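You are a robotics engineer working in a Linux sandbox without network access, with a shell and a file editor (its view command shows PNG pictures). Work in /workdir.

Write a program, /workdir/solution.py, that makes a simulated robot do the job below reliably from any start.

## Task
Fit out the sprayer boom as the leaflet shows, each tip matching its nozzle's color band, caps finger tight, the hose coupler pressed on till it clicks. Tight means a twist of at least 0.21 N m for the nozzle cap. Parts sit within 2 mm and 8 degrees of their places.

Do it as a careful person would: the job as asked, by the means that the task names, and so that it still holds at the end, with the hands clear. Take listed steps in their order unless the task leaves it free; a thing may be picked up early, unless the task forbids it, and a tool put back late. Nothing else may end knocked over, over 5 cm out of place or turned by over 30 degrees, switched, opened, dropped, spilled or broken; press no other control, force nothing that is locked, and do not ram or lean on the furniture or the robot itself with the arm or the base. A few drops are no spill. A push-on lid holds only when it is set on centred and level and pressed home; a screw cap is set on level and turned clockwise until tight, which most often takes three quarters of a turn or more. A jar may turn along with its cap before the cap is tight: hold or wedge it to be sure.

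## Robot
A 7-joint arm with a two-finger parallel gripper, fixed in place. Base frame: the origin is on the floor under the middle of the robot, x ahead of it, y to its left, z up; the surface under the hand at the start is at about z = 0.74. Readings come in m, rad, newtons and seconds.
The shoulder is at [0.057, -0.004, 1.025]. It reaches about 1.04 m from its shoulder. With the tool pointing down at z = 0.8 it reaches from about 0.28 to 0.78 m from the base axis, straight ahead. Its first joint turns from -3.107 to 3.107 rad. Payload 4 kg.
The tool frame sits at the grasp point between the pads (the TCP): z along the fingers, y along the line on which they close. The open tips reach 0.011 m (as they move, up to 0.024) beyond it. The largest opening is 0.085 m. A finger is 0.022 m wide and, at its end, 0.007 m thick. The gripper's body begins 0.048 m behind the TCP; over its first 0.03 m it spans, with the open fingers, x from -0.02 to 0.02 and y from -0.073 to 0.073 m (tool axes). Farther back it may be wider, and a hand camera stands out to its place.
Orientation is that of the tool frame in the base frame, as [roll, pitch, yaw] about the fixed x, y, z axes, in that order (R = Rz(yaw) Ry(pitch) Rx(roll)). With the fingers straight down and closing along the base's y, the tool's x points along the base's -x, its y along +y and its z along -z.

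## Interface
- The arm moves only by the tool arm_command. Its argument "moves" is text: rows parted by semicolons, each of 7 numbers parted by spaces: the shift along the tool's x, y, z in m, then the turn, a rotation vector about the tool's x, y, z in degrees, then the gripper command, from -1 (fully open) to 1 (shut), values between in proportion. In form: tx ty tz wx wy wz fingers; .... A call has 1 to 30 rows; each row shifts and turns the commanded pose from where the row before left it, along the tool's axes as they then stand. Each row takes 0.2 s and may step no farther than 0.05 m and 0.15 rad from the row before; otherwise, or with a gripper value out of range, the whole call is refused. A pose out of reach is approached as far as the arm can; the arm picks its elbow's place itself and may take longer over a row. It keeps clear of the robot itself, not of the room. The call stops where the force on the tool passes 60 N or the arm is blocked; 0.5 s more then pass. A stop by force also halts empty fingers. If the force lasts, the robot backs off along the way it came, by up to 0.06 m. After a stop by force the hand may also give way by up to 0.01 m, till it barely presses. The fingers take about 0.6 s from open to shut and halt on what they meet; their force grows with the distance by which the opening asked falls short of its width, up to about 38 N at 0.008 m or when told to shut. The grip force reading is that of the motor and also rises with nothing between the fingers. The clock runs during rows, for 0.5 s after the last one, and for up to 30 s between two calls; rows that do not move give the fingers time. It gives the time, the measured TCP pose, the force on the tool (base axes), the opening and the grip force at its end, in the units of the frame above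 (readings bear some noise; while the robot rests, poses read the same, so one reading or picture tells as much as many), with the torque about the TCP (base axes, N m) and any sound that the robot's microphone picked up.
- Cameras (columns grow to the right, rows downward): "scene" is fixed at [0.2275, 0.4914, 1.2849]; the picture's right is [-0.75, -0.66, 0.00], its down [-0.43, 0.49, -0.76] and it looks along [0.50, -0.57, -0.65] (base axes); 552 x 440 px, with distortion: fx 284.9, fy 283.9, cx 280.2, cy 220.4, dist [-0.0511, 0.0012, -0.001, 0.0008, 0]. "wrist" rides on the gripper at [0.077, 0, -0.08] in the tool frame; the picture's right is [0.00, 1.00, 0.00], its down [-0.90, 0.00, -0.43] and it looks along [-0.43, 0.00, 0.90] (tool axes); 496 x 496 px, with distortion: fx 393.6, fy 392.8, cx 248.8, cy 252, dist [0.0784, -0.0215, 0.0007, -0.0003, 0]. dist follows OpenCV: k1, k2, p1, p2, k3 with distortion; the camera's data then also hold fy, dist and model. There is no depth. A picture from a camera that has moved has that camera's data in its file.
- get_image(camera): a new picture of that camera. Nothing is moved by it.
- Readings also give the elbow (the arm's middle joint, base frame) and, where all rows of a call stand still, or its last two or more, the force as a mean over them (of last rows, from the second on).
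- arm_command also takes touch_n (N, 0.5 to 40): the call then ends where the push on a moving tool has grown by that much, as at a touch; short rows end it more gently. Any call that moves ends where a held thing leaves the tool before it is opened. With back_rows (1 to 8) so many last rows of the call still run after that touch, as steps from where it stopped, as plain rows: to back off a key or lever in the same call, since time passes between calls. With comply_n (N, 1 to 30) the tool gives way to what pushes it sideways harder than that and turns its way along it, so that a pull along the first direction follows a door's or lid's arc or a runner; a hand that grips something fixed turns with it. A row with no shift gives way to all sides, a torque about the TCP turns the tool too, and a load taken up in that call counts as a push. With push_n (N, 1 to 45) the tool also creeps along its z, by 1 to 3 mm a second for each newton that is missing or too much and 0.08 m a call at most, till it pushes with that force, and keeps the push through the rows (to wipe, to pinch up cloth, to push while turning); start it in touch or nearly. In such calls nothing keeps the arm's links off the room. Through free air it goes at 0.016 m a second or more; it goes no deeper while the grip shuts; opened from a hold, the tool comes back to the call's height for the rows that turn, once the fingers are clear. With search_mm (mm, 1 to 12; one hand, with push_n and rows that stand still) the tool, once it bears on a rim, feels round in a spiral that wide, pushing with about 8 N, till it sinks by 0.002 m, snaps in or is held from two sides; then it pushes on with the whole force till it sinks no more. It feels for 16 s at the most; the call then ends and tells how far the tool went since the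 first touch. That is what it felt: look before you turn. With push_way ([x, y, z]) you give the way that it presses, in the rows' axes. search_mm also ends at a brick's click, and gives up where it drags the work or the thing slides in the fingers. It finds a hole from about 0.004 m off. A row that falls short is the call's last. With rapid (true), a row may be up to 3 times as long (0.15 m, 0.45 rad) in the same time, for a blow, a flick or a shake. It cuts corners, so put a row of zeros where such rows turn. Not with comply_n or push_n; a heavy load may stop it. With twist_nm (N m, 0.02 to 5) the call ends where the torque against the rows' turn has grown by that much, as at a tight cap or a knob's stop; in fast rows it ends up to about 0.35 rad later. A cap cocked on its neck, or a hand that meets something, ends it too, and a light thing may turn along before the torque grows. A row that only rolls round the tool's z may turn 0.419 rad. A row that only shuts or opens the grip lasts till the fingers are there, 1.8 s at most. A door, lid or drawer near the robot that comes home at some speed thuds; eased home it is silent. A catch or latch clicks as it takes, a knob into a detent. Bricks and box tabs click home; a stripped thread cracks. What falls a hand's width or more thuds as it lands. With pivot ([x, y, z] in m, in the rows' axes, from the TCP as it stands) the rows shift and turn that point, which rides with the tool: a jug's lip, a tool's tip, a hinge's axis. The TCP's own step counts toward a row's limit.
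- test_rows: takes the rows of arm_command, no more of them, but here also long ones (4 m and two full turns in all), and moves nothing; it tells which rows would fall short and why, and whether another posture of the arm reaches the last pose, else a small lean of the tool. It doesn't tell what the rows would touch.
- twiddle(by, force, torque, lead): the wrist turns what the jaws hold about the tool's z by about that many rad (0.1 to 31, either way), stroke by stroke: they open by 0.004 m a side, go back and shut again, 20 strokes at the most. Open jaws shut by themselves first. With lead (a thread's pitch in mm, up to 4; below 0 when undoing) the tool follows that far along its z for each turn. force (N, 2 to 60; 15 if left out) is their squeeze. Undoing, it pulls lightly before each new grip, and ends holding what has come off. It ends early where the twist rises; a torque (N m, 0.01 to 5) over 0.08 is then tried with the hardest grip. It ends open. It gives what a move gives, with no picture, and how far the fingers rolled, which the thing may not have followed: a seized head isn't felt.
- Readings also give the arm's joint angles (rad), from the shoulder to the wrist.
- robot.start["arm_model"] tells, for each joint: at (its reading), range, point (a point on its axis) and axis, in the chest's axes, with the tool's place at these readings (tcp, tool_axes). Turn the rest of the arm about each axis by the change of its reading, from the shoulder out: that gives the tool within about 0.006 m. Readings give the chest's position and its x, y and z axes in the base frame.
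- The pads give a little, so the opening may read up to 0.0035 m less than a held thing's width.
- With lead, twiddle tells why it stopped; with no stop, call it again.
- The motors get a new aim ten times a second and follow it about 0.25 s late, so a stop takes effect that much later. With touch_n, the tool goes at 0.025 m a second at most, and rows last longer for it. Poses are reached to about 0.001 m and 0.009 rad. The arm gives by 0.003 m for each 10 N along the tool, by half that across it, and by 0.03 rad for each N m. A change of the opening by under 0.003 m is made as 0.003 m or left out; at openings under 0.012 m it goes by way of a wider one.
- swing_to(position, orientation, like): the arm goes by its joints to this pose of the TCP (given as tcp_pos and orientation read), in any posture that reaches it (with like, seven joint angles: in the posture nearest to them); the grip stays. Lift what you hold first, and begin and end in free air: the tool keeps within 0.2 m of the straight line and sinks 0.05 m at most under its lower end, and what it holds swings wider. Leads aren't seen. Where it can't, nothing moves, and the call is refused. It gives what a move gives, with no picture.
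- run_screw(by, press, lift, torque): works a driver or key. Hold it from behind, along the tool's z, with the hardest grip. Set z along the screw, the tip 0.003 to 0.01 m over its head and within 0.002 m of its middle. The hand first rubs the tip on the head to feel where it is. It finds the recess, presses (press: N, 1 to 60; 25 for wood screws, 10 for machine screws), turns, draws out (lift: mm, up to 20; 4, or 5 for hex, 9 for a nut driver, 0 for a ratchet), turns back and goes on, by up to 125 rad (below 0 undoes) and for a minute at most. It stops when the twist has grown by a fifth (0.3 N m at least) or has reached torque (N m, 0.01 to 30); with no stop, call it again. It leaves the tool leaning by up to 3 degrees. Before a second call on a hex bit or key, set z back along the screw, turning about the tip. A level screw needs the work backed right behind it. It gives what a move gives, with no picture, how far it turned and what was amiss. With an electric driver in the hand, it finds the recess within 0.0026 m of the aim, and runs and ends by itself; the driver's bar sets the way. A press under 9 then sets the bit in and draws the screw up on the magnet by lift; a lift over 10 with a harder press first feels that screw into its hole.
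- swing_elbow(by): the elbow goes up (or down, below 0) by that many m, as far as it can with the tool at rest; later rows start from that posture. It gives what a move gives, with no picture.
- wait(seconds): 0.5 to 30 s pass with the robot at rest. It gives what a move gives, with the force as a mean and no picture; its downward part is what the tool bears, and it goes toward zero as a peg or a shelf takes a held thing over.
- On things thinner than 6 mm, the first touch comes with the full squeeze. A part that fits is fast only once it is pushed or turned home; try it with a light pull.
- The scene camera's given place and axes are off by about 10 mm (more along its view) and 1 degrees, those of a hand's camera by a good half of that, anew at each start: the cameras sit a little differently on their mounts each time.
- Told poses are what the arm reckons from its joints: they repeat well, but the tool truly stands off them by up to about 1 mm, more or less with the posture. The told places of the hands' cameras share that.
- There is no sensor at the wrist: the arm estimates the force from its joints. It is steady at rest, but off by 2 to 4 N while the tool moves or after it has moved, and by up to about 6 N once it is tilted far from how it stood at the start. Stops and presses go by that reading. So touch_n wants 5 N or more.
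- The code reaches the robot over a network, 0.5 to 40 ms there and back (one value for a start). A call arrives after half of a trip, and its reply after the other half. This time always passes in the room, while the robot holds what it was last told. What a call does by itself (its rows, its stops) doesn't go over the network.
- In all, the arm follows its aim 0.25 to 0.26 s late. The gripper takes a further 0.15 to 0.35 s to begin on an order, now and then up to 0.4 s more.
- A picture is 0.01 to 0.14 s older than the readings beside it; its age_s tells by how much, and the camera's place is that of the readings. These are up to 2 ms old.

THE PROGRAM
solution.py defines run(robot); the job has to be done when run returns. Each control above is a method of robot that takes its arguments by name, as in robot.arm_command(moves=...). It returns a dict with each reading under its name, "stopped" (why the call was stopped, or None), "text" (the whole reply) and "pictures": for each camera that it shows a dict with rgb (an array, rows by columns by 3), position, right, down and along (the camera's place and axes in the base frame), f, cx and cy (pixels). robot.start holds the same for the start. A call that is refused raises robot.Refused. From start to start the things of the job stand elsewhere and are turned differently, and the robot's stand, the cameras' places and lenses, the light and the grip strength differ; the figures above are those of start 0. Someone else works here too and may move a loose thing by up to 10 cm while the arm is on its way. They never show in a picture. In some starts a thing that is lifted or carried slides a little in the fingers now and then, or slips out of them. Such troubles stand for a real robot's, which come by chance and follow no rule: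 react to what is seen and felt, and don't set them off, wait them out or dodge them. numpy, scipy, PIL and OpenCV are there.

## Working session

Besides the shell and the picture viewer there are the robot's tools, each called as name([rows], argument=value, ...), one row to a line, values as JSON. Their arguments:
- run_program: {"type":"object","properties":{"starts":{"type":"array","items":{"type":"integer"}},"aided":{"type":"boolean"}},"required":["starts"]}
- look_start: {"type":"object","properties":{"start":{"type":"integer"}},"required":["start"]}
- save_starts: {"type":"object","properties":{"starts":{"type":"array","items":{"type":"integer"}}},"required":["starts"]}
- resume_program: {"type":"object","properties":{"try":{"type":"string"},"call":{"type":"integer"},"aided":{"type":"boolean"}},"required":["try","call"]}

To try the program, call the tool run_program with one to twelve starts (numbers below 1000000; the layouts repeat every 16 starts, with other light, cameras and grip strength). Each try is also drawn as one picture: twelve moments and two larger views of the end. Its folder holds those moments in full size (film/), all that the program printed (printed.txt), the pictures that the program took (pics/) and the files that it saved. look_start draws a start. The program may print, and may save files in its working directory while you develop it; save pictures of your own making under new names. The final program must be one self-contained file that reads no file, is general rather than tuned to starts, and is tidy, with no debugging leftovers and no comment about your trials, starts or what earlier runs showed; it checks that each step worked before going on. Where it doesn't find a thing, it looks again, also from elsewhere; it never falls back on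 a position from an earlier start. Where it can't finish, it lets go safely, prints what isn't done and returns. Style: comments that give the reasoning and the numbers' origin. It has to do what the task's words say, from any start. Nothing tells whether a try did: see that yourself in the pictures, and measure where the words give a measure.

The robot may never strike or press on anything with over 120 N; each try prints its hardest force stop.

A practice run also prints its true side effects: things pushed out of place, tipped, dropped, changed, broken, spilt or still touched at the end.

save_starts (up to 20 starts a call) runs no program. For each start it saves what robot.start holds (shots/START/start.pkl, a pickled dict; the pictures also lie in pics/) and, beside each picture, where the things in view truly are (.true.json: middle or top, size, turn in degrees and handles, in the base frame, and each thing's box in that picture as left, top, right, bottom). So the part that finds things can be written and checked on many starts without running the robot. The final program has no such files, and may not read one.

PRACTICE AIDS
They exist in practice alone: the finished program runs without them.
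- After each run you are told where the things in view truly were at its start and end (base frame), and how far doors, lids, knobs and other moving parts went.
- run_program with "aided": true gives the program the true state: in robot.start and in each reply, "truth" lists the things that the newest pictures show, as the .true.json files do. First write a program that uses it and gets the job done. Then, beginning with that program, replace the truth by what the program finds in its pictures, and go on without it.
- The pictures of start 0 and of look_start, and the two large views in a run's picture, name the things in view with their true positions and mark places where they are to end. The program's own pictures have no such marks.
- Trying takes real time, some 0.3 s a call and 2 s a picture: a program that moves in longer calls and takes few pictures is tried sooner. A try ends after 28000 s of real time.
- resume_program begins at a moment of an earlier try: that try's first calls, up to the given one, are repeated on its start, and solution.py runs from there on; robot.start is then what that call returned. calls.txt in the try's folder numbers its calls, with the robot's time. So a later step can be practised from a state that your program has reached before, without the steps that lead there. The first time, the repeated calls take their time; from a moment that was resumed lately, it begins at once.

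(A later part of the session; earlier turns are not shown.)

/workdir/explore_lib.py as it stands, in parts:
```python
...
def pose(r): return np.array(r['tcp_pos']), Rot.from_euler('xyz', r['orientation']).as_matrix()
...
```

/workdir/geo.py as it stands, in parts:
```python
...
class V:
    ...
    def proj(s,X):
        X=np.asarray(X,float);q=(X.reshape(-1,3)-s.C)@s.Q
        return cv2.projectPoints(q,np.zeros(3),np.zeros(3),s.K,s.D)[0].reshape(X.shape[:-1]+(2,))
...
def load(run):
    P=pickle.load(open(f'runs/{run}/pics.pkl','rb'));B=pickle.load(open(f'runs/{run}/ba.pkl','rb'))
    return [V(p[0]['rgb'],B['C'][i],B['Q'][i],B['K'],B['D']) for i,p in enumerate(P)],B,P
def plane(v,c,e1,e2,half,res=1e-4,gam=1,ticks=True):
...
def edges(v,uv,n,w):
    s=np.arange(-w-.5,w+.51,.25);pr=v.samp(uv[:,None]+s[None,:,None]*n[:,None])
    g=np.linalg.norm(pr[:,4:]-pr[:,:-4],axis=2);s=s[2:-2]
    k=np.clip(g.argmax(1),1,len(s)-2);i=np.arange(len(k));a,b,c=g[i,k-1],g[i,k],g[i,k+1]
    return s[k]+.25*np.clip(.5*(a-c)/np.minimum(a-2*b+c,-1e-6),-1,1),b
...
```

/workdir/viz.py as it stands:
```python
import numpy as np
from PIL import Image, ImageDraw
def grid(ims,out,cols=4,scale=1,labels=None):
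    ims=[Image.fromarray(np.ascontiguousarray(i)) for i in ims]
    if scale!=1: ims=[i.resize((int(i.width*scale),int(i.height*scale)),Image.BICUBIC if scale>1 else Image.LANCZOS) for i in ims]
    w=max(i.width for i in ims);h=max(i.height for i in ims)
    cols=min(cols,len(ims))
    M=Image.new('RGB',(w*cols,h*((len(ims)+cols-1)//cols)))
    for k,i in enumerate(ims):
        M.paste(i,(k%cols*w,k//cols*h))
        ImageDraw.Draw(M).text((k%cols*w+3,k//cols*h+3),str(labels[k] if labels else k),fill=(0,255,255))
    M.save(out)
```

View /workdir/v/a.png

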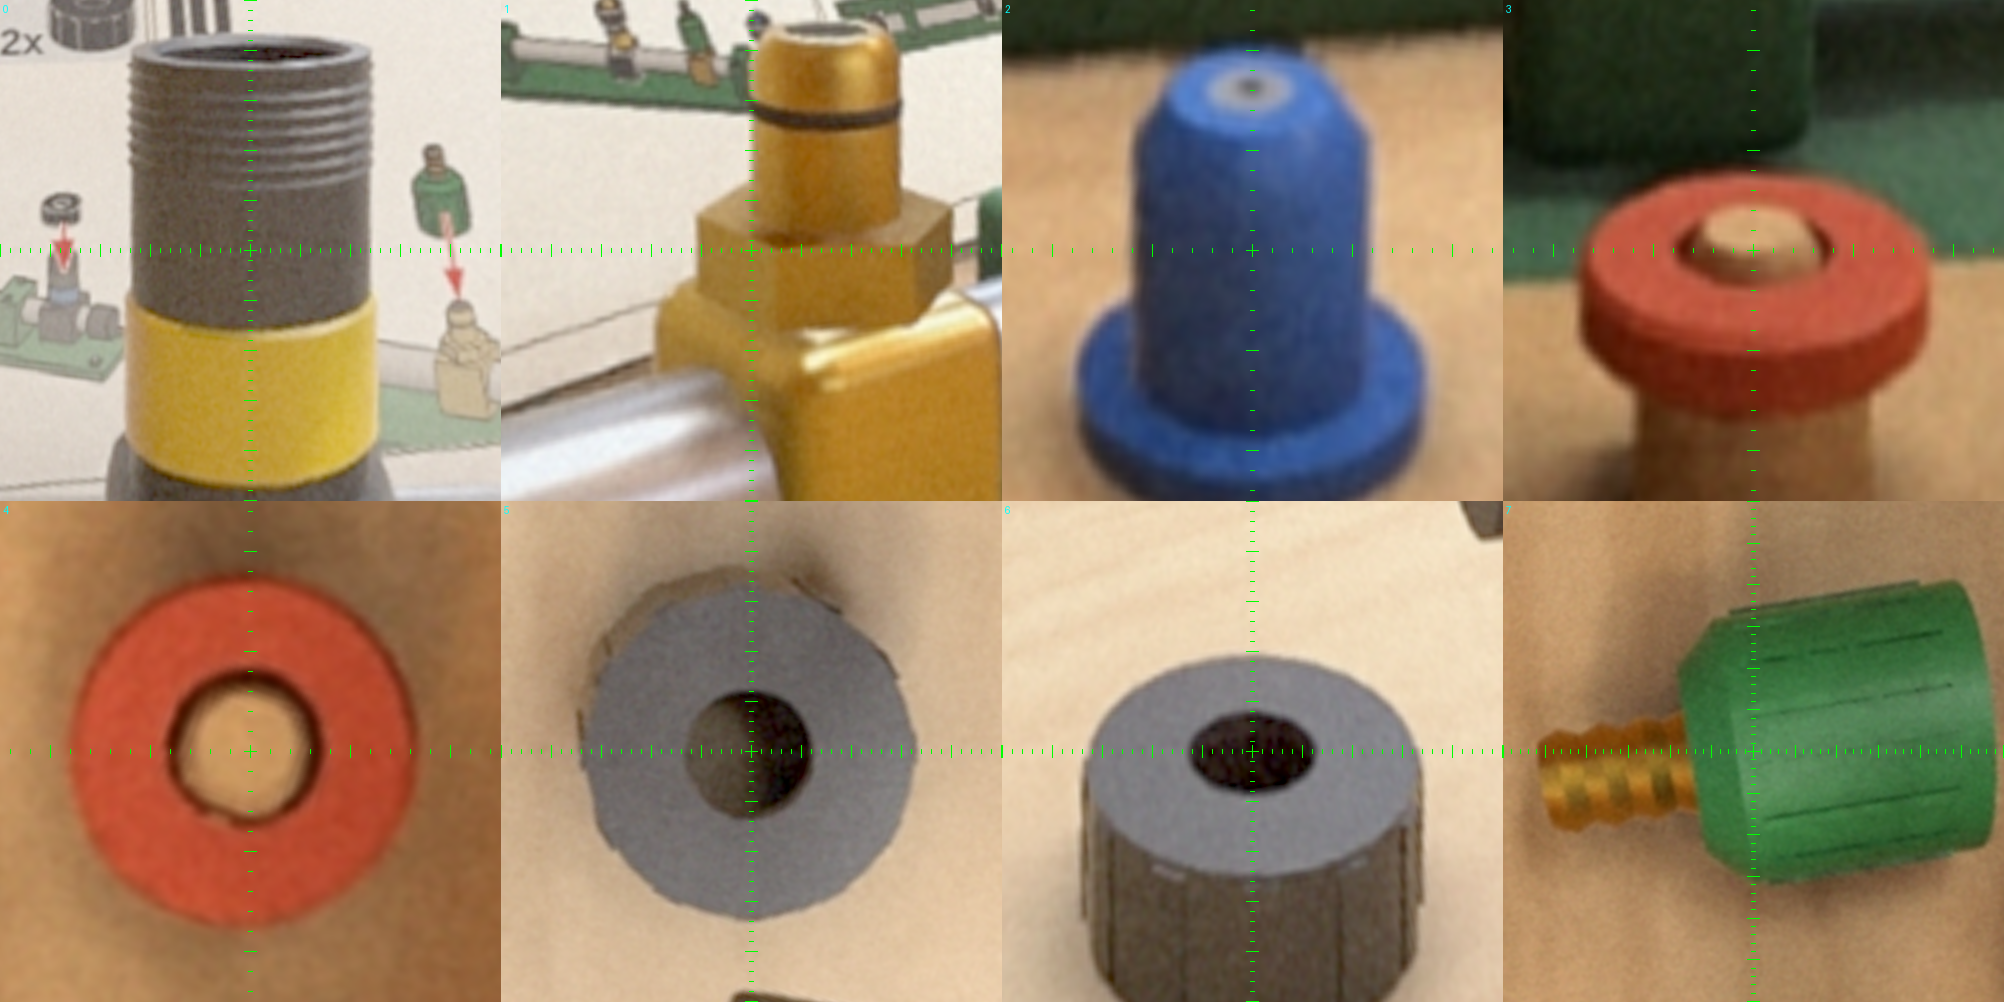

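View /workdir/v/b.png

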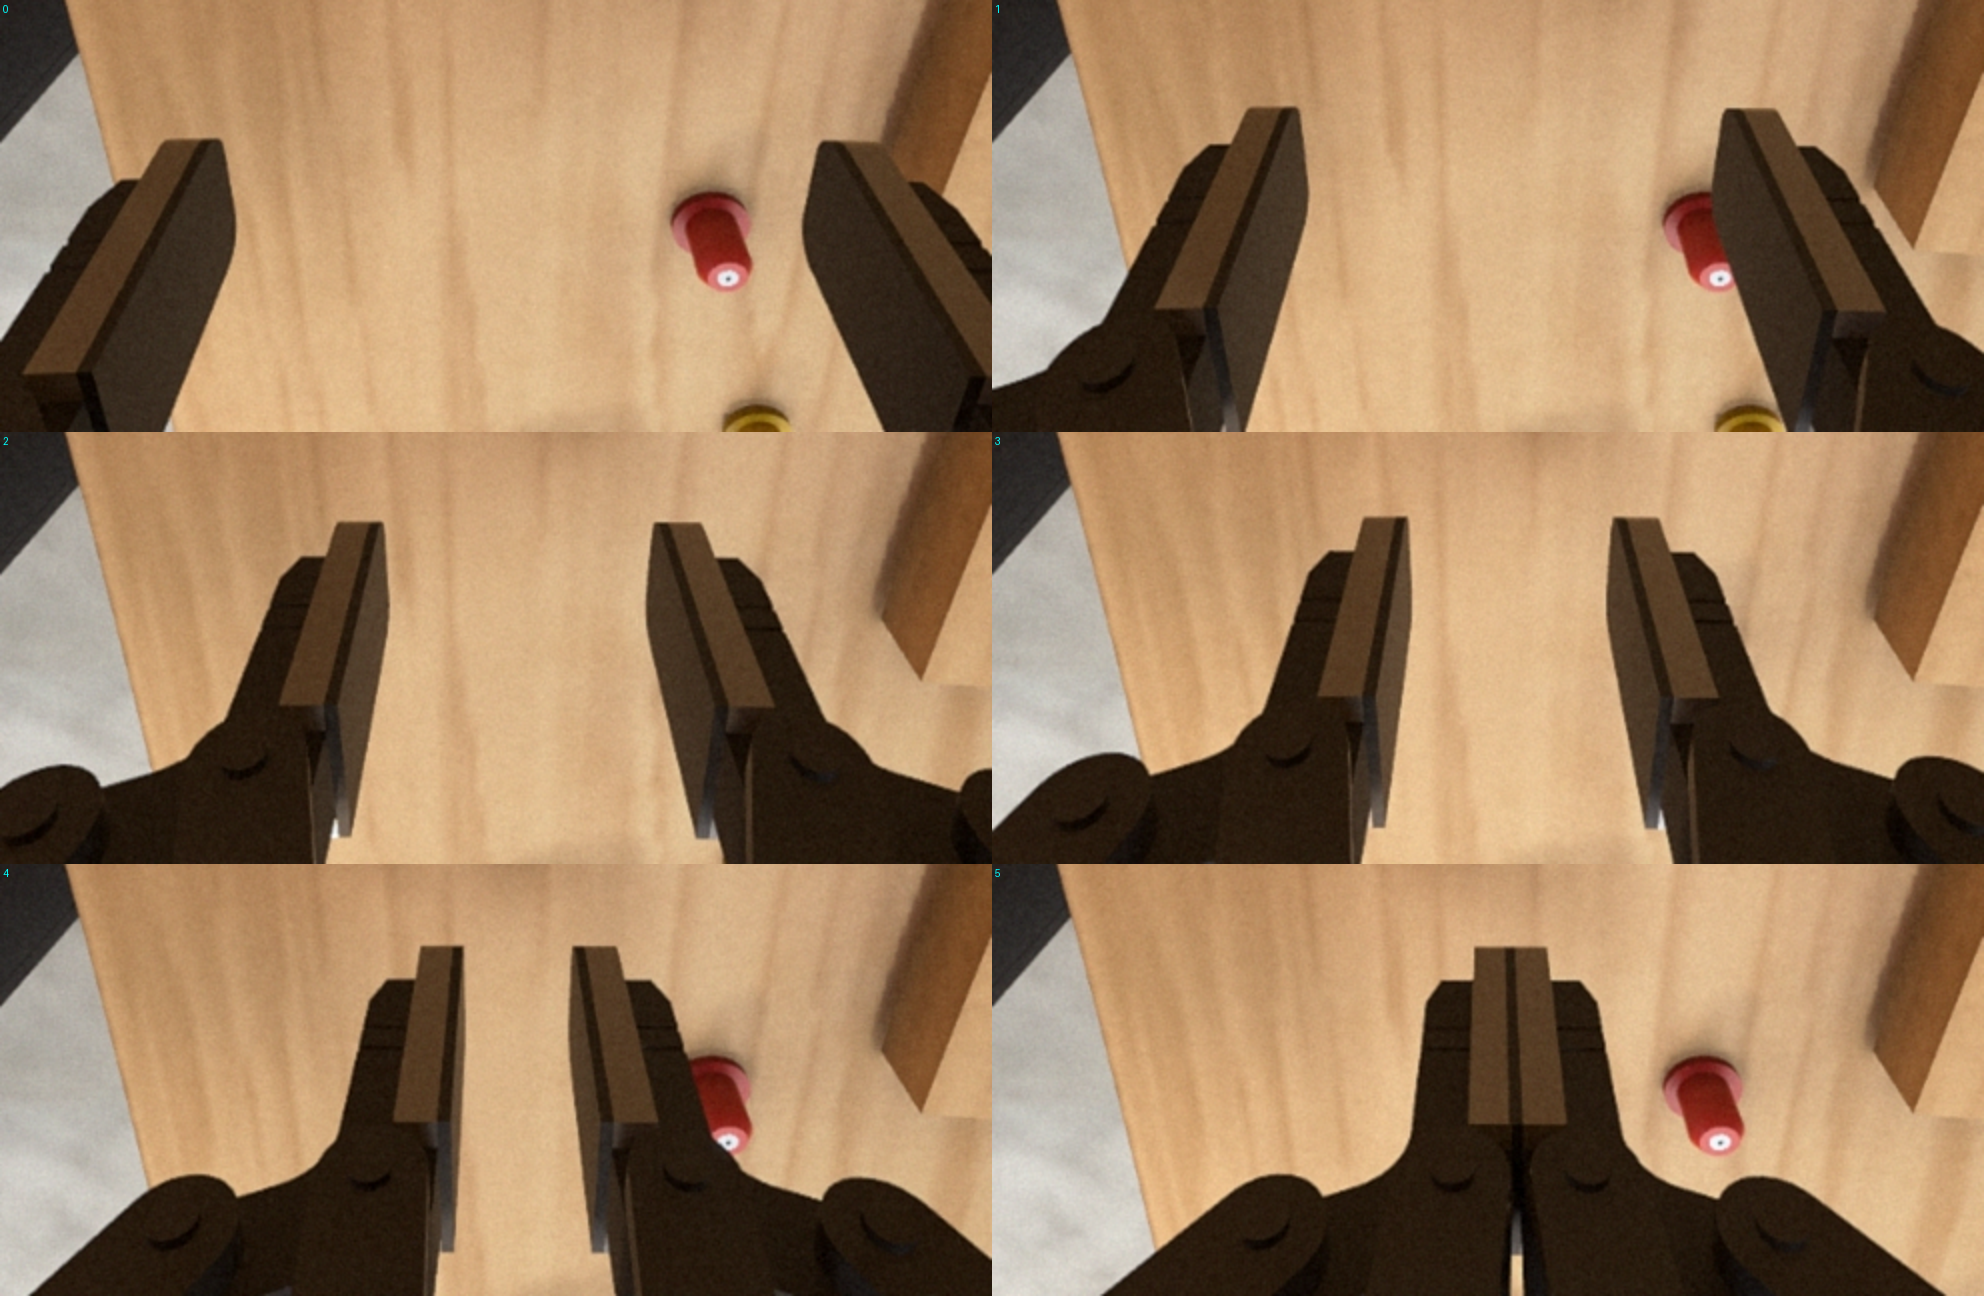

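View /workdir/v/c.png

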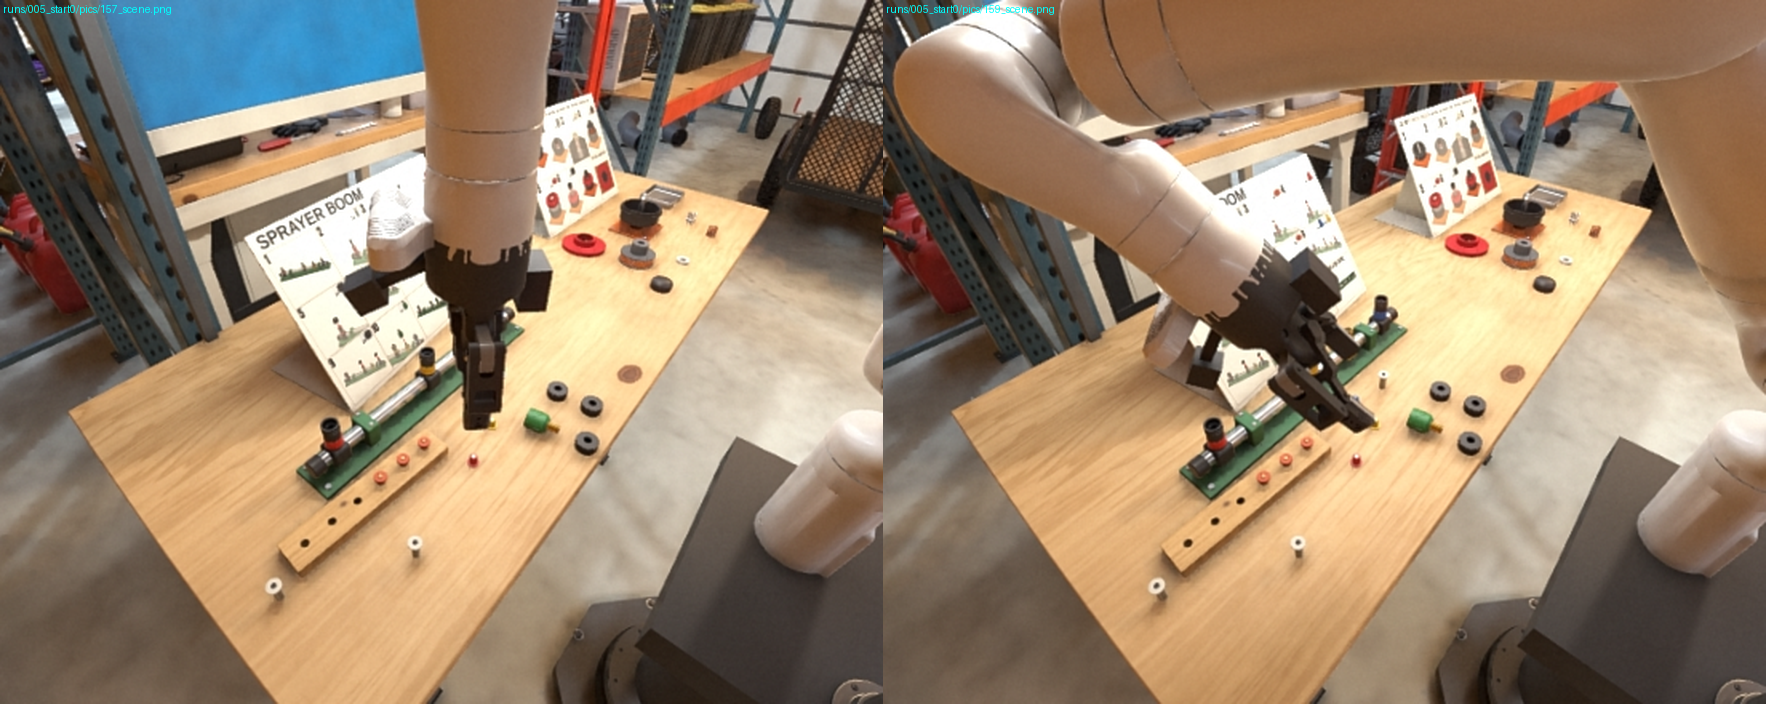

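```bash
cd /workdir; python3 - <<'E'
from geo import *
ims=[]
for run in ('005_start0','005_start16'):
    vs,B,P=load(run)
    for i in (56,57,58,59,60,61):
        v=V(P[i][0]['rgb'],B['mt'],B['mR'],B['K'],B['D']);h=P[i][3]/2
        zt=np.interp(h,[0,0.0086,0.016,0.021,0.032,0.0426],[0.0245,0.0243,0.0235,0.022,0.018,0.011])
        print(run,'h',h*1000,'zt0',zt*1000)
        for sg in (-1,1):
            out=[]
            for name,a,b,d in (('back',[-.011,h,zt-.006],[-.011,h,zt-.034],[0,1,0]),('tip',[-.005,h,zt],[.005,h,zt],[0,0,1]),('front',[.010,h+.002,zt-.001],[.010,h+.005,zt-.001],[0,0,1]),('outer',[.011,h+.007,zt-.005],[.011,h+.007,zt-.010],[0,1,0]),('heel',[.011,h+.002,zt-.0375],[.011,h+.005,zt-.0375],[0,0,1])):
                if h<0.004 and name in('back','tip') or h<0.02 and name=='tip': continue
                m=np.array([1,sg,1]);X=np.linspace(a,b,20)*m;u=v.proj(X);t=u[-1]-u[0];n=np.array([t[1],-t[0]])/np.linalg.norm(t)
                s,g=edges(v,u,np.tile(n,(20,1)),4); k=(v.proj(X+np.array(d)*m*1e-3)-u)@n
                c=np.polyfit(np.linspace(0,1,20),s/k,1);out.append(f'{name} {c[1]:.2f} {c[0]+c[1]:.2f}')
            print('   ',sg,' | '.join(out))
        if i==56: ims.append(plane(v,[0,h,0],np.array([1.,0,0]),np.array([0,0,-1.]),0.03,gam=.6));ims.append(plane(v,[0.011,h,0],np.array([0,1.,0]),np.array([0,0,-1.]),0.03,gam=.6))
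        if i==60: ims.append(plane(v,[0.011,0.03,0],np.array([0,1.,0]),np.array([0,0,-1.]),0.03,gam=.6))
grid(ims,'v/a.png',3)
E
```

```text
005_start0 h 42.6 zt0 11.0
    -1 back -0.37 0.58 | tip 0.24 0.23 | front -1.12 -1.06 | outer -0.62 -0.64 | heel 0.05 -0.00
    1 back 0.54 -0.54 | tip -0.37 -0.40 | front -1.07 -1.09 | outer 0.11 -0.42 | heel -0.36 -0.96
005_start0 h 32.0 zt0 18.0
    -1 back 0.04 0.01 | tip -0.12 -0.05 | front -1.12 -1.09 | outer -0.50 -0.51 | heel -0.00 -0.04
    1 back 0.29 0.30 | tip -0.81 -0.85 | front -1.07 -0.95 | outer -0.25 -0.22 | heel -0.01 -0.01
005_start0 h 21.0 zt0 22.0
    -1 back 0.04 0.01 | tip -0.14 0.20 | front -0.93 -0.84 | outer -0.45 -0.51 | heel 0.33 0.26
    1 back 0.30 0.29 | tip -0.97 -0.69 | front -0.78 -0.72 | outer -0.21 -0.24 | heel 0.15 0.43
005_start0 h 16.0 zt0 23.5
    -1 back 0.04 -0.00 | front -1.20 -1.13 | outer -0.52 -0.46 | heel -0.05 -0.04
    1 back 0.29 0.29 | front -1.13 -1.06 | outer -0.27 -0.22 | heel -0.27 0.03
005_start0 h 8.6 zt0 24.299999999999997
    -1 back -0.06 -0.14 | front -1.16 -1.18 | outer -0.56 -0.59 | heel 0.00 -0.00
    1 back 0.16 0.18 | front -1.10 -1.08 | outer -0.34 -0.32 | heel 0.16 0.01
005_start0 h 0.0 zt0 24.5
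    -1 front -1.69 -1.60 | outer -1.28 -0.75 | heel -0.52 -0.51
    1 front -1.64 -1.69 | outer -1.23 -1.19 | heel -0.53 -0.51
005_start16 h 42.6 zt0 11.0
    -1 back -0.22 0.81 | tip 0.21 0.18 | front -0.90 -0.82 | outer -0.46 -0.45 | heel 0.71 0.71
    1 back 0.16 -0.70 | tip 0.26 0.26 | front -1.00 -0.95 | outer -0.52 -0.48 | heel 0.10 0.14
005_start16 h 32.15 zt0 17.900943396226417
    -1 back -0.04 0.11 | tip 0.33 0.33 | front -0.71 -0.63 | outer -0.49 -0.50 | heel 0.30 0.29
    1 back -0.07 -0.20 | tip 0.58 0.44 | front -0.72 -0.72 | outer -0.55 -0.55 | heel 0.22 0.23
005_start16 h 21.2 zt0 21.927272727272726
    -1 back -0.04 -0.04 | tip 0.91 0.66 | front -0.54 -0.47 | outer -0.54 -0.51 | heel 0.56 0.63
    1 back -0.11 -0.14 | tip 0.95 1.24 | front -0.47 -0.50 | outer -0.57 -0.55 | heel 0.56 0.57
005_start16 h 16.2 zt0 23.439999999999998
    -1 back -0.03 -0.06 | front -0.91 -0.91 | outer -0.52 -0.52 | heel 0.20 0.23
    1 back -0.10 -0.10 | front -0.94 -0.95 | outer -0.50 -0.57 | heel -0.09 0.20
005_start16 h 8.65 zt0 24.294594594594596
    -1 back 0.04 -0.00 | front -0.62 -0.65 | outer -0.44 -0.49 | heel 0.22 0.26
    1 back -0.03 -0.07 | front -0.78 -0.80 | outer -0.45 -0.51 | heel 0.23 0.21
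005_start16 h 0.0 zt0 24.5
    -1 front -1.41 -1.38 | outer -1.22 -0.99 | heel -0.34 -0.37
    1 front -1.44 -1.46 | outer -1.17 -1.12 | heel -0.22 -0.24
```

View /workdir/v/a.png

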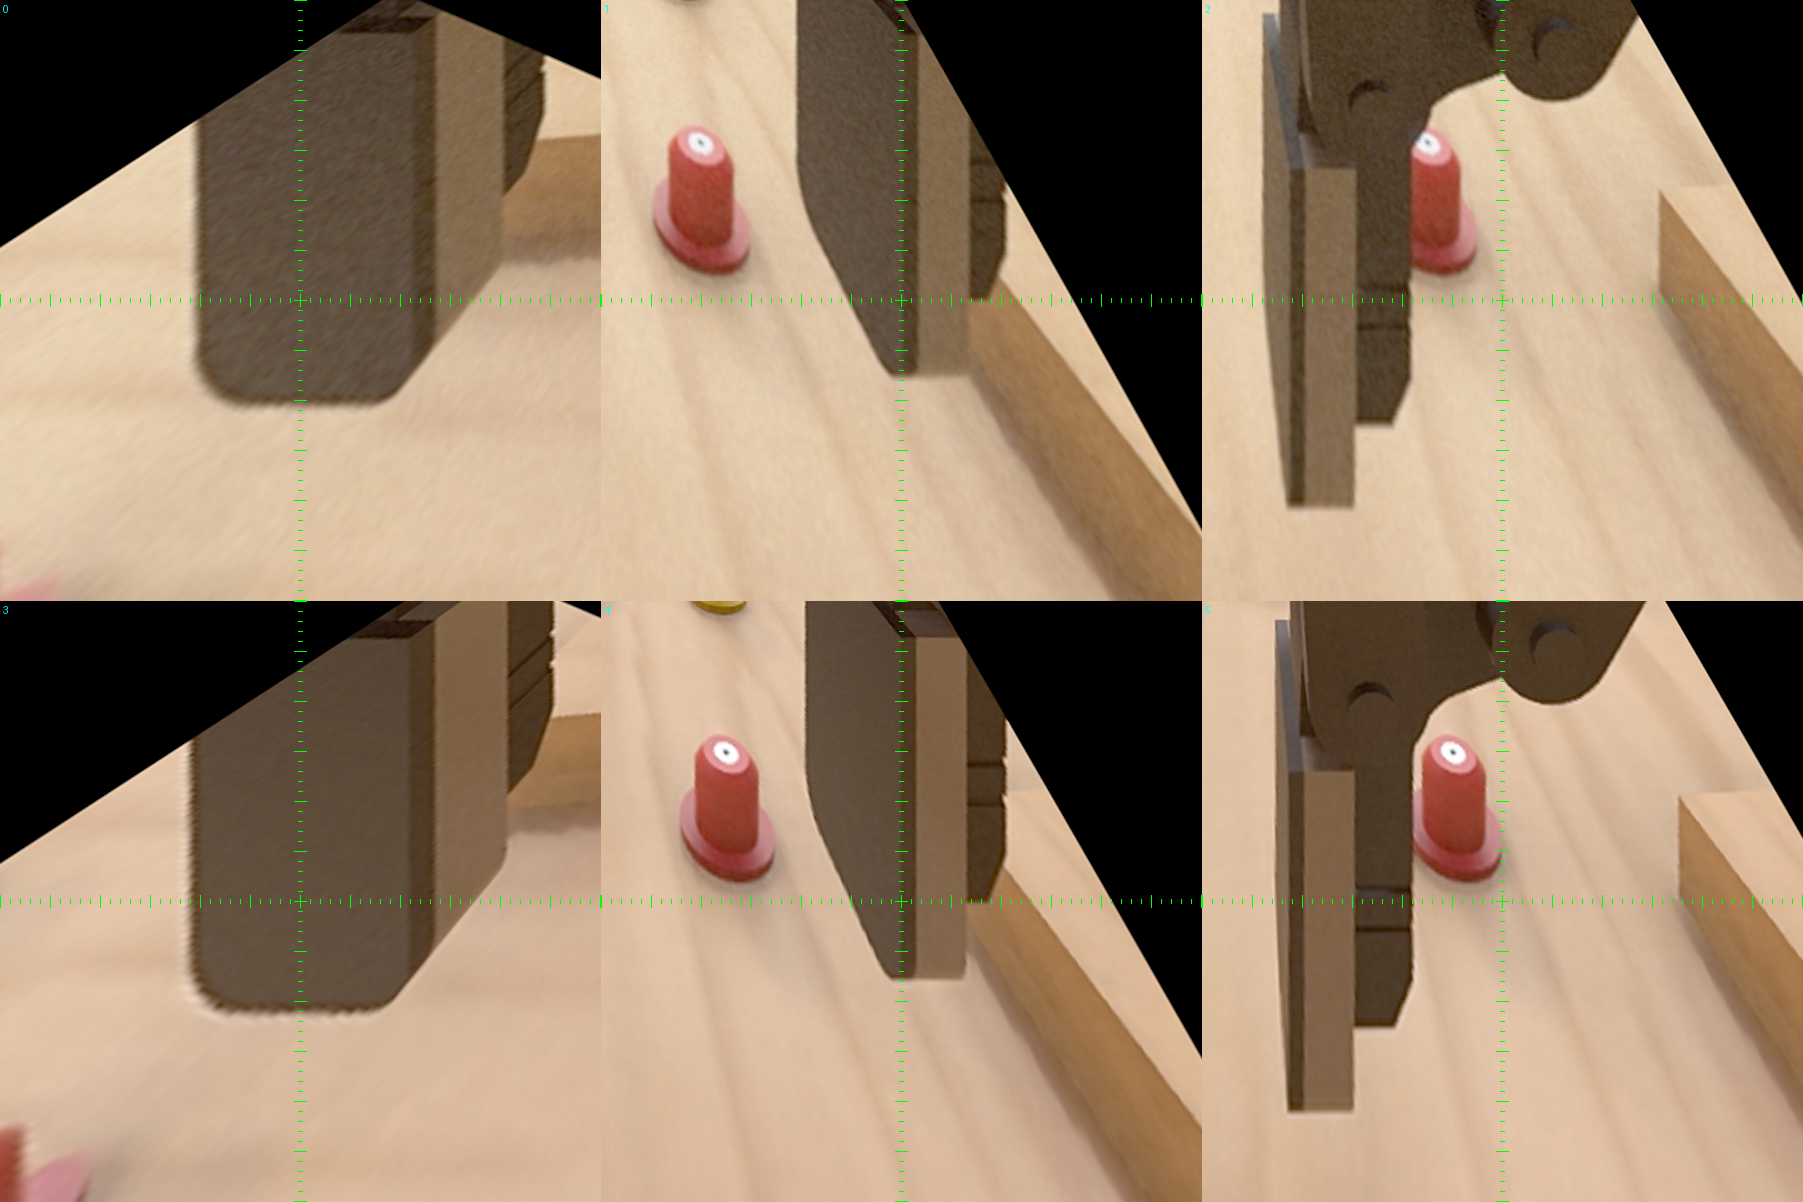

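```bash
cd /workdir; cat > fcal.py <<'E'
from geo import *
from scipy.spatial.transform import Rotation as Rot
def model(h,rc=0.005,th=0.0065,w=0.011):
    zt=np.sqrt(0.05749**2-(h-0.0057)**2)-0.0331
    S=[('back',[-w,h,zt-.007],[-w,h,zt-.030],40),('front',[w-rc*.17,h+.001,zt-rc*.44],[w-rc*.17,h+.0055,zt-rc*.44],12),('outer',[w,h+th,zt-.005],[w,h+th,zt-.010],10),('heel',[w,h+.002,zt-.0375],[w,h+.005,zt-.0375],10)]
    if h>0.02:S.append(('tip',[-.006,h,zt],[.006,h,zt],20))
    X=[];T=[];N=[]
    for sg in(-1,1):
        for n,a,b,k in S:
            m=np.array([1,sg,1]);X.append(np.linspace(a,b,k)*m);T.append(np.tile((np.array(b)-a)*m*sg,(k,1)));N+=[n]*k
    return np.concatenate(X),np.concatenate(T),np.array(N)
for run in ('005_start0','005_start16'):
  vs,B,P=load(run)
  for I in ((57,),(58,),(57,59),(57,60),(57,58,59,60),(56,57,58,59,60)):
    x=np.r_[(B['mt']-B['mt0'])*1000,np.degrees(Rot.from_matrix(B['mR']@B['mR0'].T).as_rotvec())];x0=x.copy()
    mk=lambda x,i:V(P[i][0]['rgb'],B['mt0']+x[:3]/1000,Rot.from_rotvec(x[3:6],degrees=True).as_matrix()@B['mR0'],B['K'],B['D'])
    for w in (3,2,1.5):
        O=[]
        for i in I:
            X,T,N=model(P[i][3]/2);v=mk(x,i);u=v.proj(X);t=v.proj(X+T*.01)-u;n=np.c_[t[:,1],-t[:,0]];n/=np.linalg.norm(n,axis=1)[:,None]
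            s,g=edges(v,u,n,w);ok=u[:,1]<488;O.append((i,X[ok],(u+s[:,None]*n)[ok],n[ok],N[ok]))
        f=lambda x:np.concatenate([((mk(x,i).proj(X)-u)*n).sum(1) for i,X,u,n,N in O])
        r=least_squares(f,x,loss='cauchy',f_scale=.3);x=r.x
    N=np.concatenate([o[4] for o in O])
    print(run,I,x-x0,np.median(abs(r.fun)).round(2),{str(k):float(np.median(r.fun[N==k]).round(2)) for k in sorted(set(N))})
E
python3 fcal.py
```

```text
005_start0 (57,) [-0.82  0.01  0.08  0.02  0.3   0.05] 0.12 {'back': -0.08, 'front': -0.05, 'heel': 0.03, 'outer': 0.19, 'tip': 0.01}
005_start0 (58,) [-1.45  0.04 -0.01 -0.    0.59  0.1 ] 0.09 {'back': -0.08, 'front': -0.02, 'heel': 0.05, 'outer': 0.13, 'tip': -0.02}
005_start0 (57, 59) [-0.9   0.02  0.1   0.03  0.33  0.06] 0.12 {'back': -0.14, 'front': 0.03, 'heel': 0.01, 'outer': 0.13, 'tip': -0.05}
005_start0 (57, 60) [-0.9  -0.14  0.01 -0.02  0.36  0.01] 0.09 {'back': -0.03, 'front': 0.01, 'heel': 0.01, 'outer': 0.1, 'tip': -0.02}
005_start0 (57, 58, 59, 60) [-1.08 -0.03  0.04 -0.    0.42  0.05] 0.12 {'back': -0.08, 'front': 0.02, 'heel': 0.0, 'outer': 0.09, 'tip': -0.03}
005_start0 (56, 57, 58, 59, 60) [-0.73  0.01  0.02  0.03  0.29  0.04] 0.19 {'back': -0.17, 'front': 0.04, 'heel': 0.0, 'outer': 0.01, 'tip': 0.02}
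005_start16 (57,) [ 0.33  0.03 -0.13  0.02 -0.17 -0.03] 0.07 {'back': 0.02, 'front': -0.02, 'heel': -0.01, 'outer': -0.04, 'tip': -0.0}
005_start16 (58,) [ 0.45  0.13 -0.36  0.04 -0.13  0.02] 0.09 {'back': 0.06, 'front': 0.02, 'heel': -0.02, 'outer': -0.2, 'tip': -0.04}
005_start16 (57, 59) [ 0.24 -0.06 -0.25  0.   -0.08 -0.07] 0.12 {'back': 0.06, 'front': 0.02, 'heel': -0.02, 'outer': -0.11, 'tip': -0.01}
005_start16 (57, 60) [ 0.31 -0.03 -0.14  0.01 -0.16 -0.05] 0.08 {'back': 0.02, 'front': -0.05, 'heel': 0.0, 'outer': -0.07, 'tip': 0.01}
005_start16 (57, 58, 59, 60) [ 0.32 -0.02 -0.25  0.01 -0.11 -0.05] 0.12 {'back': 0.06, 'front': 0.01, 'heel': 0.01, 'outer': -0.11, 'tip': -0.03}
005_start16 (56, 57, 58, 59, 60) [ 0.15  0.01 -0.23  0.03 -0.04 -0.04] 0.13 {'back': 0.08, 'front': 0.01, 'heel': -0.03, 'outer': -0.08, 'tip': -0.05}
```

```bash
cd /workdir; mkdir -p src; cat > src/10_base.py <<'E'
import itertools

import cv2
import numpy as np
from scipy import ndimage
from scipy.optimize import least_squares
from scipy.spatial.transform import Rotation

MM = 1e-3
DEG = np.pi / 180
UP = np.array([0.0, 0.0, 1.0])
TABLE_Z = 0.74            # as given; refined from the pictures of the boom
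MAX_OPENING = 85 * MM


class Trouble(Exception):
    """A step that could not be done."""


# ---------------------------------------------------------------- geometry

def unit(v):
    return v / np.maximum(np.linalg.norm(v, axis=-1, keepdims=True), 1e-12)


def flat(v):
    return np.asarray(v, float) * [1, 1, 0]


def at_height(p, z):
    return np.array([p[0], p[1], z])


def apart(a, b):
    """Distance seen from above."""
    return np.linalg.norm(flat(a - b), axis=-1)


def direction(angle):
    return np.array([np.cos(angle), np.sin(angle), 0.0])


def bearing(v):
    return np.arctan2(v[1], v[0])


def wrap(angle, lowest=-np.pi):
    return (angle - lowest) % (2 * np.pi) + lowest


def turn(rotvec):
    return Rotation.from_rotvec(rotvec).as_matrix()


def rotvec(matrix):
    return Rotation.from_matrix(matrix).as_rotvec()


def angle_between(a, b):
    return np.arctan2(np.linalg.norm(np.cross(a, b)), a @ b)


def swing(a, b):
    """The shortest turn (rotation vector) from direction a to direction b."""
    return unit(np.cross(a, b)) * angle_between(a, b)


def hand_axes(heading, lean=(0, 0, 0)):
    """Fingers down with the camera on the side `heading`, then turned by `lean`."""
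    return turn(lean) @ turn(UP * heading) @ np.diag([1.0, -1.0, -1.0])


def heading_and_lean(axes):
    lean = swing(-UP, axes[:, 2])
    return bearing(turn(-lean) @ axes[:, 0]), lean


def fingertip_reach(opening):
    """How far the tips stand beyond the TCP. Each finger swings on a 57.5 mm
    link, which gives the stated 11 mm when open and 24 mm when shut."""
    return np.sqrt((57.5 * MM) ** 2 - (opening / 2 - 5.7 * MM) ** 2) - 33.1 * MM

E
cat > src/20_arm.py <<'E'

# --------------------------------------------------------------------- arm

class Arm:
    """Moves to absolute poses. Rows are steps from the commanded pose, which
    no reading tells, so it is kept here as aim_p and aim_axes."""

    # The last joint ends where the camera faces the robot, so headings are
    # counted from "camera outward" and never turned across that side.
    LOWEST_ROLL = -160 * DEG

    def __init__(self, robot):
        self.robot = robot
        model = robot.start["arm_model"]
        joints = np.array(model["point"])
        self.shoulder = np.array(robot.start["chest position"]) + at_height(joints[0], joints[1, 2])
        self.upper_arm = np.linalg.norm(joints[3] - joints[1])
        self.forearm = np.linalg.norm(joints[5] - joints[3])
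        self.hand = np.linalg.norm(model["tcp"] - joints[5])
        self.width = MAX_OPENING
        self._note(robot.start)
        self.aim_p, self.aim_axes = self.p, self.axes

    def _note(self, reading):
        self.reading = reading
        self.p = np.array(reading["tcp_pos"])
        self.axes = Rotation.from_euler("xyz", reading["orientation"]).as_matrix()
        self.opening = reading["opening"]
        self.force = np.array(reading.get("mean force", reading["contact_force"]))

    def azimuth(self, p):
        return bearing(p - self.shoulder)

    def roll(self, p, heading):
        return wrap(heading - self.azimuth(p), self.LOWEST_ROLL)

    def stretch(self, p, axes):
        """Shoulder-to-wrist distance as a share of the straight arm's."""
        wrist = p - self.hand * axes[:, 2]
        return np.linalg.norm(wrist - self.shoulder) / (self.upper_arm + self.forearm)

    def reaching(self, p, heading, stretch=0.975):
        """Hand axes at p: plumb, or leaning outward as little as the reach asks."""
        about = np.cross(direction(self.azimuth(p)), UP)
        for lean in np.arange(0, 45) * DEG:
            axes = hand_axes(heading, about * lean)
            if self.stretch(p, axes) <= stretch:
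                break
        return axes

    def follow(self, poses, **options):
        """One row for each pose. Returns whether all of them were run."""
        for first in range(0, len(poses), 30):
            rows = []
            for p, axes in poses[first:first + 30]:
                shift = self.aim_axes.T @ (p - self.aim_p)
                spin = rotvec(self.aim_axes.T @ axes) / DEG
                fingers = 1 - 2 * self.width / MAX_OPENING
                rows.append(" ".join(f"{v:.6f}" for v in (*shift, *spin, fingers)))
                self.aim_p, self.aim_axes = p, axes
            self._note(self.robot.arm_command(moves="; ".join(rows), **options))
            if self.reading["stopped"] or "out of reach" in self.reading["text"]:
                self.aim_p, self.aim_axes = self.p, self.axes
                return False
        return True

    def line(self, start, end, step=35 * MM, turn_step=0.12):
        """Poses along a straight line, turning the way that the wrist allows."""
        (p0, axes0), (p1, axes1) = start, end
        heading0, lean0 = heading_and_lean(axes0)
        heading1, lean1 = heading_and_lean(axes1)
        spin = (self.roll(p1, heading1) - self.roll(p0, heading0)
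                + wrap(self.azimuth(p1) - self.azimuth(p0)))
        count = int(max(np.linalg.norm(p1 - p0) / step,
                        (abs(spin) + np.linalg.norm(lean1 - lean0)) / turn_step)) + 1
        return [(p0 + s * (p1 - p0), hand_axes(heading0 + s * spin, lean0 + s * (lean1 - lean0)))
                for s in np.arange(1, count + 1) / count]

    def move(self, p, axes=None, step=35 * MM, **options):
        end = (p, self.aim_axes if axes is None else axes)
        poses = self.line((self.aim_p, self.aim_axes), end, step)
        # The extra row lets the arm come to rest before a picture is taken.
        return self.follow(poses + [end], **options)

    def set_opening(self, width):
        self.width = width
        self.follow([(self.aim_p, self.aim_axes)] * 2)

    def elbow_up(self, p, heading):
        """Swings to a plumb pose in the posture with the elbow on top."""
        like = [self.azimuth(p), 0.3, 0.0, 1.5, 0.0, 1.3, self.roll(p, heading)]
        axes = hand_axes(heading)
        self._note(self.robot.swing_to(
            position=p.tolist(), orientation=Rotation.from_matrix(axes).as_euler("xyz").tolist(),
            like=[float(q) for q in like]))
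        self.aim_p, self.aim_axes = self.p, self.axes

E
cat > src/30_view.py <<'E'

# ---------------------------------------------------------------- pictures

class Mount:
    """Place and axes (right, down, along) of a camera on what carries it."""

    def __init__(self, place, axes):
        self.place, self.axes = np.array(place, float), np.array(axes, float)

    @classmethod
    def told(cls, picture, p=np.zeros(3), axes=np.eye(3)):
        camera = np.stack([picture["right"], picture["down"], picture["along"]], axis=1)
        return cls(axes.T @ (picture["position"] - p), turn(rotvec(axes.T @ camera)))


class View:
    """A picture with its camera. For the hand's camera p, axes and opening
    are those of the tool when it was taken."""

    def __init__(self, picture, mount, p=np.zeros(3), axes=np.eye(3), opening=None):
        self.rgb = np.asarray(picture["rgb"], np.float32)
        self.focal = np.array([picture["f"], picture.get("fy", picture["f"])])
        self.middle = np.array([picture["cx"], picture["cy"]])
        self.dist = np.array(picture.get("dist", np.zeros(5)), float)
        self.mount, self.p, self.axes, self.opening = mount, p, axes, opening

    @property
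    def eye(self):
        return self.p + self.axes @ self.mount.place

    def project(self, points):
        q = (points - self.eye) @ (self.axes @ self.mount.axes)
        depth = np.maximum(q[..., 2], 1e-6)
        x, y = q[..., 0] / depth, q[..., 1] / depth
        k1, k2, p1, p2, k3 = self.dist
        # Beyond the picture's corners the lens polynomial would fold back.
        x, y = np.clip(x, -2, 2), np.clip(y, -2, 2)
        r2 = np.minimum(x * x + y * y, 2.5)
        gain = 1 + r2 * (k1 + r2 * (k2 + r2 * k3))
        bent = np.stack([x * gain + 2 * p1 * x * y + p2 * (r2 + 2 * x * x),
                         y * gain + 2 * p2 * x * y + p1 * (r2 + 2 * y * y)], axis=-1)
        return bent * self.focal + self.middle

    def camera_rays(self, pixels):
        bent = ((pixels - self.middle) / self.focal).reshape(-1, 1, 2)
        xy = cv2.undistortPoints(bent, np.eye(3), self.dist)[:, 0]
        return unit(np.c_[xy, np.ones(len(xy))])

    def sample(self, pixels, image=None, how=cv2.INTER_LINEAR):
        image = self.rgb if image is None else image
        grid = pixels.astype(np.float32).reshape(len(pixels), -1, 2)
        values = cv2.remap(image, grid, None, how, borderMode=cv2.BORDER_REPLICATE)
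        return values.reshape(pixels.shape[:-1] + image.shape[2:])

    def in_frame(self, pixels, border=4):
        size = np.array(self.rgb.shape[1::-1])
        return np.all((pixels >= border) & (pixels < size - border), axis=-1)

    def behind_fingers(self, points):
        """Whether a finger (pad, backing or knuckle, as boxes) hides the points."""
        hidden = np.zeros(points.shape[:-1], bool)
        if self.opening is None:
            return hidden
        sight = (points - self.p) @ self.axes - self.mount.place + 1e-9
        corner = np.array([0, self.opening / 2, fingertip_reach(self.opening)])
        for box, side in itertools.product(FINGER_BOXES, ([1, 1, 1], [1, -1, 1])):
            a, b = (((corner + end) * side - self.mount.place) / sight for end in box)
            enter, leave = np.minimum(a, b).max(axis=-1), np.maximum(a, b).min(axis=-1)
            hidden |= (enter < leave) & (enter < 1) & (leave > 0)
        return hidden

    def sees(self, points):
        return self.in_frame(self.project(points)) & ~self.behind_fingers(points)


# Opposite corners in tool axes from the middle of a pad's tip edge, measured
# in the hand's pictures, with 0.5 mm to spare for blur.
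FINGER_BOXES = np.array([[[-11.5, -0.5, -40], [11.5, 7.2, 0.3]],
                         [[-12, 6, -40], [12, 14, -7]],
                         [[-16, 0, -70], [16, 45, -33]]]) * MM


def table_grid(centre, half, step, z, heading=0.0):
    """A level grid of points; its columns run along `heading`."""
    u = np.arange(-half[0], half[0] + step / 2, step)
    v = np.arange(-half[1], half[1] + step / 2, step)
    return (at_height(centre, z) + u[None, :, None] * direction(heading)
            + v[:, None, None] * direction(heading + np.pi / 2))


def spot_plate(view, around):
    """The boom's green plate in one picture: (share that is green, middle, heading)."""
    step = 5 * MM
    grid = table_grid(around, (1.05, 1.05), step, TABLE_Z + 8 * MM)
    r, g, b = np.moveaxis(np.log(cv2.GaussianBlur(view.rgb, (0, 0), 0.7) + 12), -1, 0)
    green = np.clip(np.minimum(g - r + 0.05, g - b) / 0.12, 0, 1)
    seen = (view.sample(view.project(grid), green) * view.sees(grid)).astype(np.float32)
    in_reach = apart(grid, around) < 0.95
    offsets = table_grid(np.zeros(3), (0.28, 0.28), step, 0)
    best = (0.0, None, None)
    for heading in np.arange(0, 180, 3) * DEG:
        along = abs(offsets @ direction(heading))
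        across = abs(offsets @ direction(heading + np.pi / 2))
        plate = (along < 0.23) & (across < 0.035)
        rim = (along < 0.27) & (across < 0.075) & ~plate
        score = cv2.filter2D(seen, -1, plate / plate.sum() - rim / rim.sum()) * in_reach
        cell = np.unravel_index(score.argmax(), score.shape)
        if score[cell] > best[0]:
            best = (score[cell], grid[cell], heading)
    return best

E
cat src/[0-9]*.py > main.py; python3 - <<'E'
from main import *
import pickle,time
np.set_printoptions(suppress=True,precision=3)
for s in sorted(range(36),key=lambda s:s%16):
    d=pickle.load(open(f'shots/{s}/start.pkl','rb'));pic=d['pictures']['scene'];t=time.time()
    sc,c,h=spot_plate(View(pic,Mount.told(pic)),np.array([.06,0,0]))
    print(s,round(float(sc),2),c[:2],round(h/DEG),[round(float(apart(c+k*direction(h),np.array([.06,0,0]))),3) for k in(-.17,0,.17)],round(time.time()-t,1))
E
```

```text
0 0.54 [0.6   0.125] 93 [0.551, 0.554, 0.607] 0.4
16 0.46 [0.59 0.11] 90 [0.533, 0.541, 0.599] 0.4
32 0.48 [0.59 0.09] 90 [0.536, 0.538, 0.59] 0.4
1 0.58 [ 0.265 -0.68 ] 0 [0.681, 0.71, 0.777] 0.4
17 0.71 [ 0.265 -0.675] 177 [0.78, 0.705, 0.667] 0.4
33 0.72 [ 0.235 -0.695] 3 [0.704, 0.717, 0.768] 0.4
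2 0.49 [0.69 0.13] 90 [0.631, 0.643, 0.698] 0.4
18 0.53 [0.685 0.105] 90 [0.628, 0.634, 0.683] 0.4
34 0.64 [0.675 0.105] 90 [0.618, 0.624, 0.674] 0.4
3 0.54 [0.71 0.17] 90 [0.65, 0.672, 0.734] 0.4
19 0.49 [0.735 0.155] 90 [0.675, 0.693, 0.749] 0.4
35 0.54 [0.745 0.16 ] 90 [0.685, 0.703, 0.76] 0.5
4 0.47 [0.73  0.095] 90 [0.674, 0.677, 0.721] 0.5
20 0.56 [0.74 0.05] 90 [0.691, 0.682, 0.715] 0.5
5 0.59 [0.675 0.065] 90 [0.624, 0.618, 0.658] 0.5
21 0.53 [0.68  0.045] 90 [0.632, 0.622, 0.656] 0.5
6 0.51 [0.635 0.215] 90 [0.577, 0.614, 0.692] 0.4
22 0.51 [0.635 0.21 ] 90 [0.576, 0.612, 0.689] 0.4
7 0.54 [0.705 0.155] 90 [0.645, 0.663, 0.722] 0.4
23 0.6 [0.675 0.15 ] 90 [0.615, 0.633, 0.693] 0.5
8 0.51 [0.64  0.265] 90 [0.588, 0.638, 0.725] 0.4
24 0.48 [0.665 0.25 ] 90 [0.61, 0.655, 0.736] 0.5
9 0.53 [0.585 0.215] 90 [0.527, 0.567, 0.651] 0.5
25 0.57 [0.615 0.23 ] 90 [0.558, 0.601, 0.684] 0.5
10 0.56 [0.56 0.13] 90 [0.502, 0.517, 0.583] 0.5
26 0.53 [0.61 0.15] 87 [0.541, 0.57, 0.644] 0.5
11 0.52 [0.75  0.215] 90 [0.691, 0.723, 0.79] 0.5
27 0.58 [0.74 0.2 ] 90 [0.681, 0.709, 0.774] 0.5
12 0.57 [ 0.21  -0.595] 0 [0.595, 0.614, 0.676] 0.5
28 0.54 [ 0.19 -0.59] 0 [0.591, 0.604, 0.662] 0.5
13 0.46 [0.69  0.095] 90 [0.634, 0.637, 0.683] 0.5
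29 0.5 [0.715 0.11 ] 90 [0.658, 0.664, 0.712] 0.5
14 0.61 [0.685 0.115] 90 [0.627, 0.635, 0.687] 0.5
30 0.59 [0.675 0.085] 90 [0.621, 0.621, 0.666] 0.5
15 0.55 [0.675 0.14 ] 90 [0.616, 0.631, 0.689] 0.5
31 0.53 [0.675 0.155] 90 [0.615, 0.634, 0.696] 0.5
```

```bash
cd /workdir; cat > exp_survey.py <<'E'

import pickle
def run(robot):
    arm=Arm(robot); pic=robot.start['pictures']['scene']
    mount=Mount.told(robot.start['pictures']['wrist'],arm.p,arm.axes)
    sc,c,h=spot_plate(View(pic,Mount.told(pic)),arm.shoulder)
    out=direction(h+np.pi/2); out*=np.sign(out@(c-arm.shoulder)); left=np.cross(UP,out)
    data=[];truth=[]
    def look(t,d,roll,pitch):
        hd=arm.azimuth(t)+roll*DEG
        for extra in range(0,40,2):
            axes=turn(np.cross(direction(arm.azimuth(t)),UP)*extra*DEG)@hand_axes(hd,direction(hd+np.pi/2)*pitch*DEG)
            p=t-axes@(mount.axes[:,2]*d+mount.place)
            if arm.stretch(p,axes)<0.95: break
        ok=arm.move(p,axes)
        print(ok,np.round(p,2),extra,arm.reading['joint angles'])
        r=robot.get_image(camera='wrist'); data.append((r['pictures']['wrist'],arm.p,arm.axes,arm.opening)); truth.extend(r.get('truth',[]))
    arm.move(at_height(arm.p,1.1))
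    az=arm.azimuth(c)
    arm.elbow_up(at_height(arm.shoulder+0.4*direction(az),1.08),az)
    print(arm.reading['t'],arm.reading['joint angles'])
    arm.width=0.07
    for u in (-.3,-.1,.1,.3): look(c+u*left-0.03*out,0.30,0,-15)
    for u,roll in ((.3,-60),(.1,-20),(-.1,20),(-.3,60)): look(c+u*left-0.19*out,0.32,roll,0)
    for u in (-.17,0,.17): look(at_height(c+u*left,0.82),0.17,0,0)
    pickle.dump(dict(data=data,truth=truth,c=c,h=h,mount=(mount.place,mount.axes)),open('survey.pkl','wb'))
E
cat main.py exp_survey.py > solution.py
```

```text
(no output)
```

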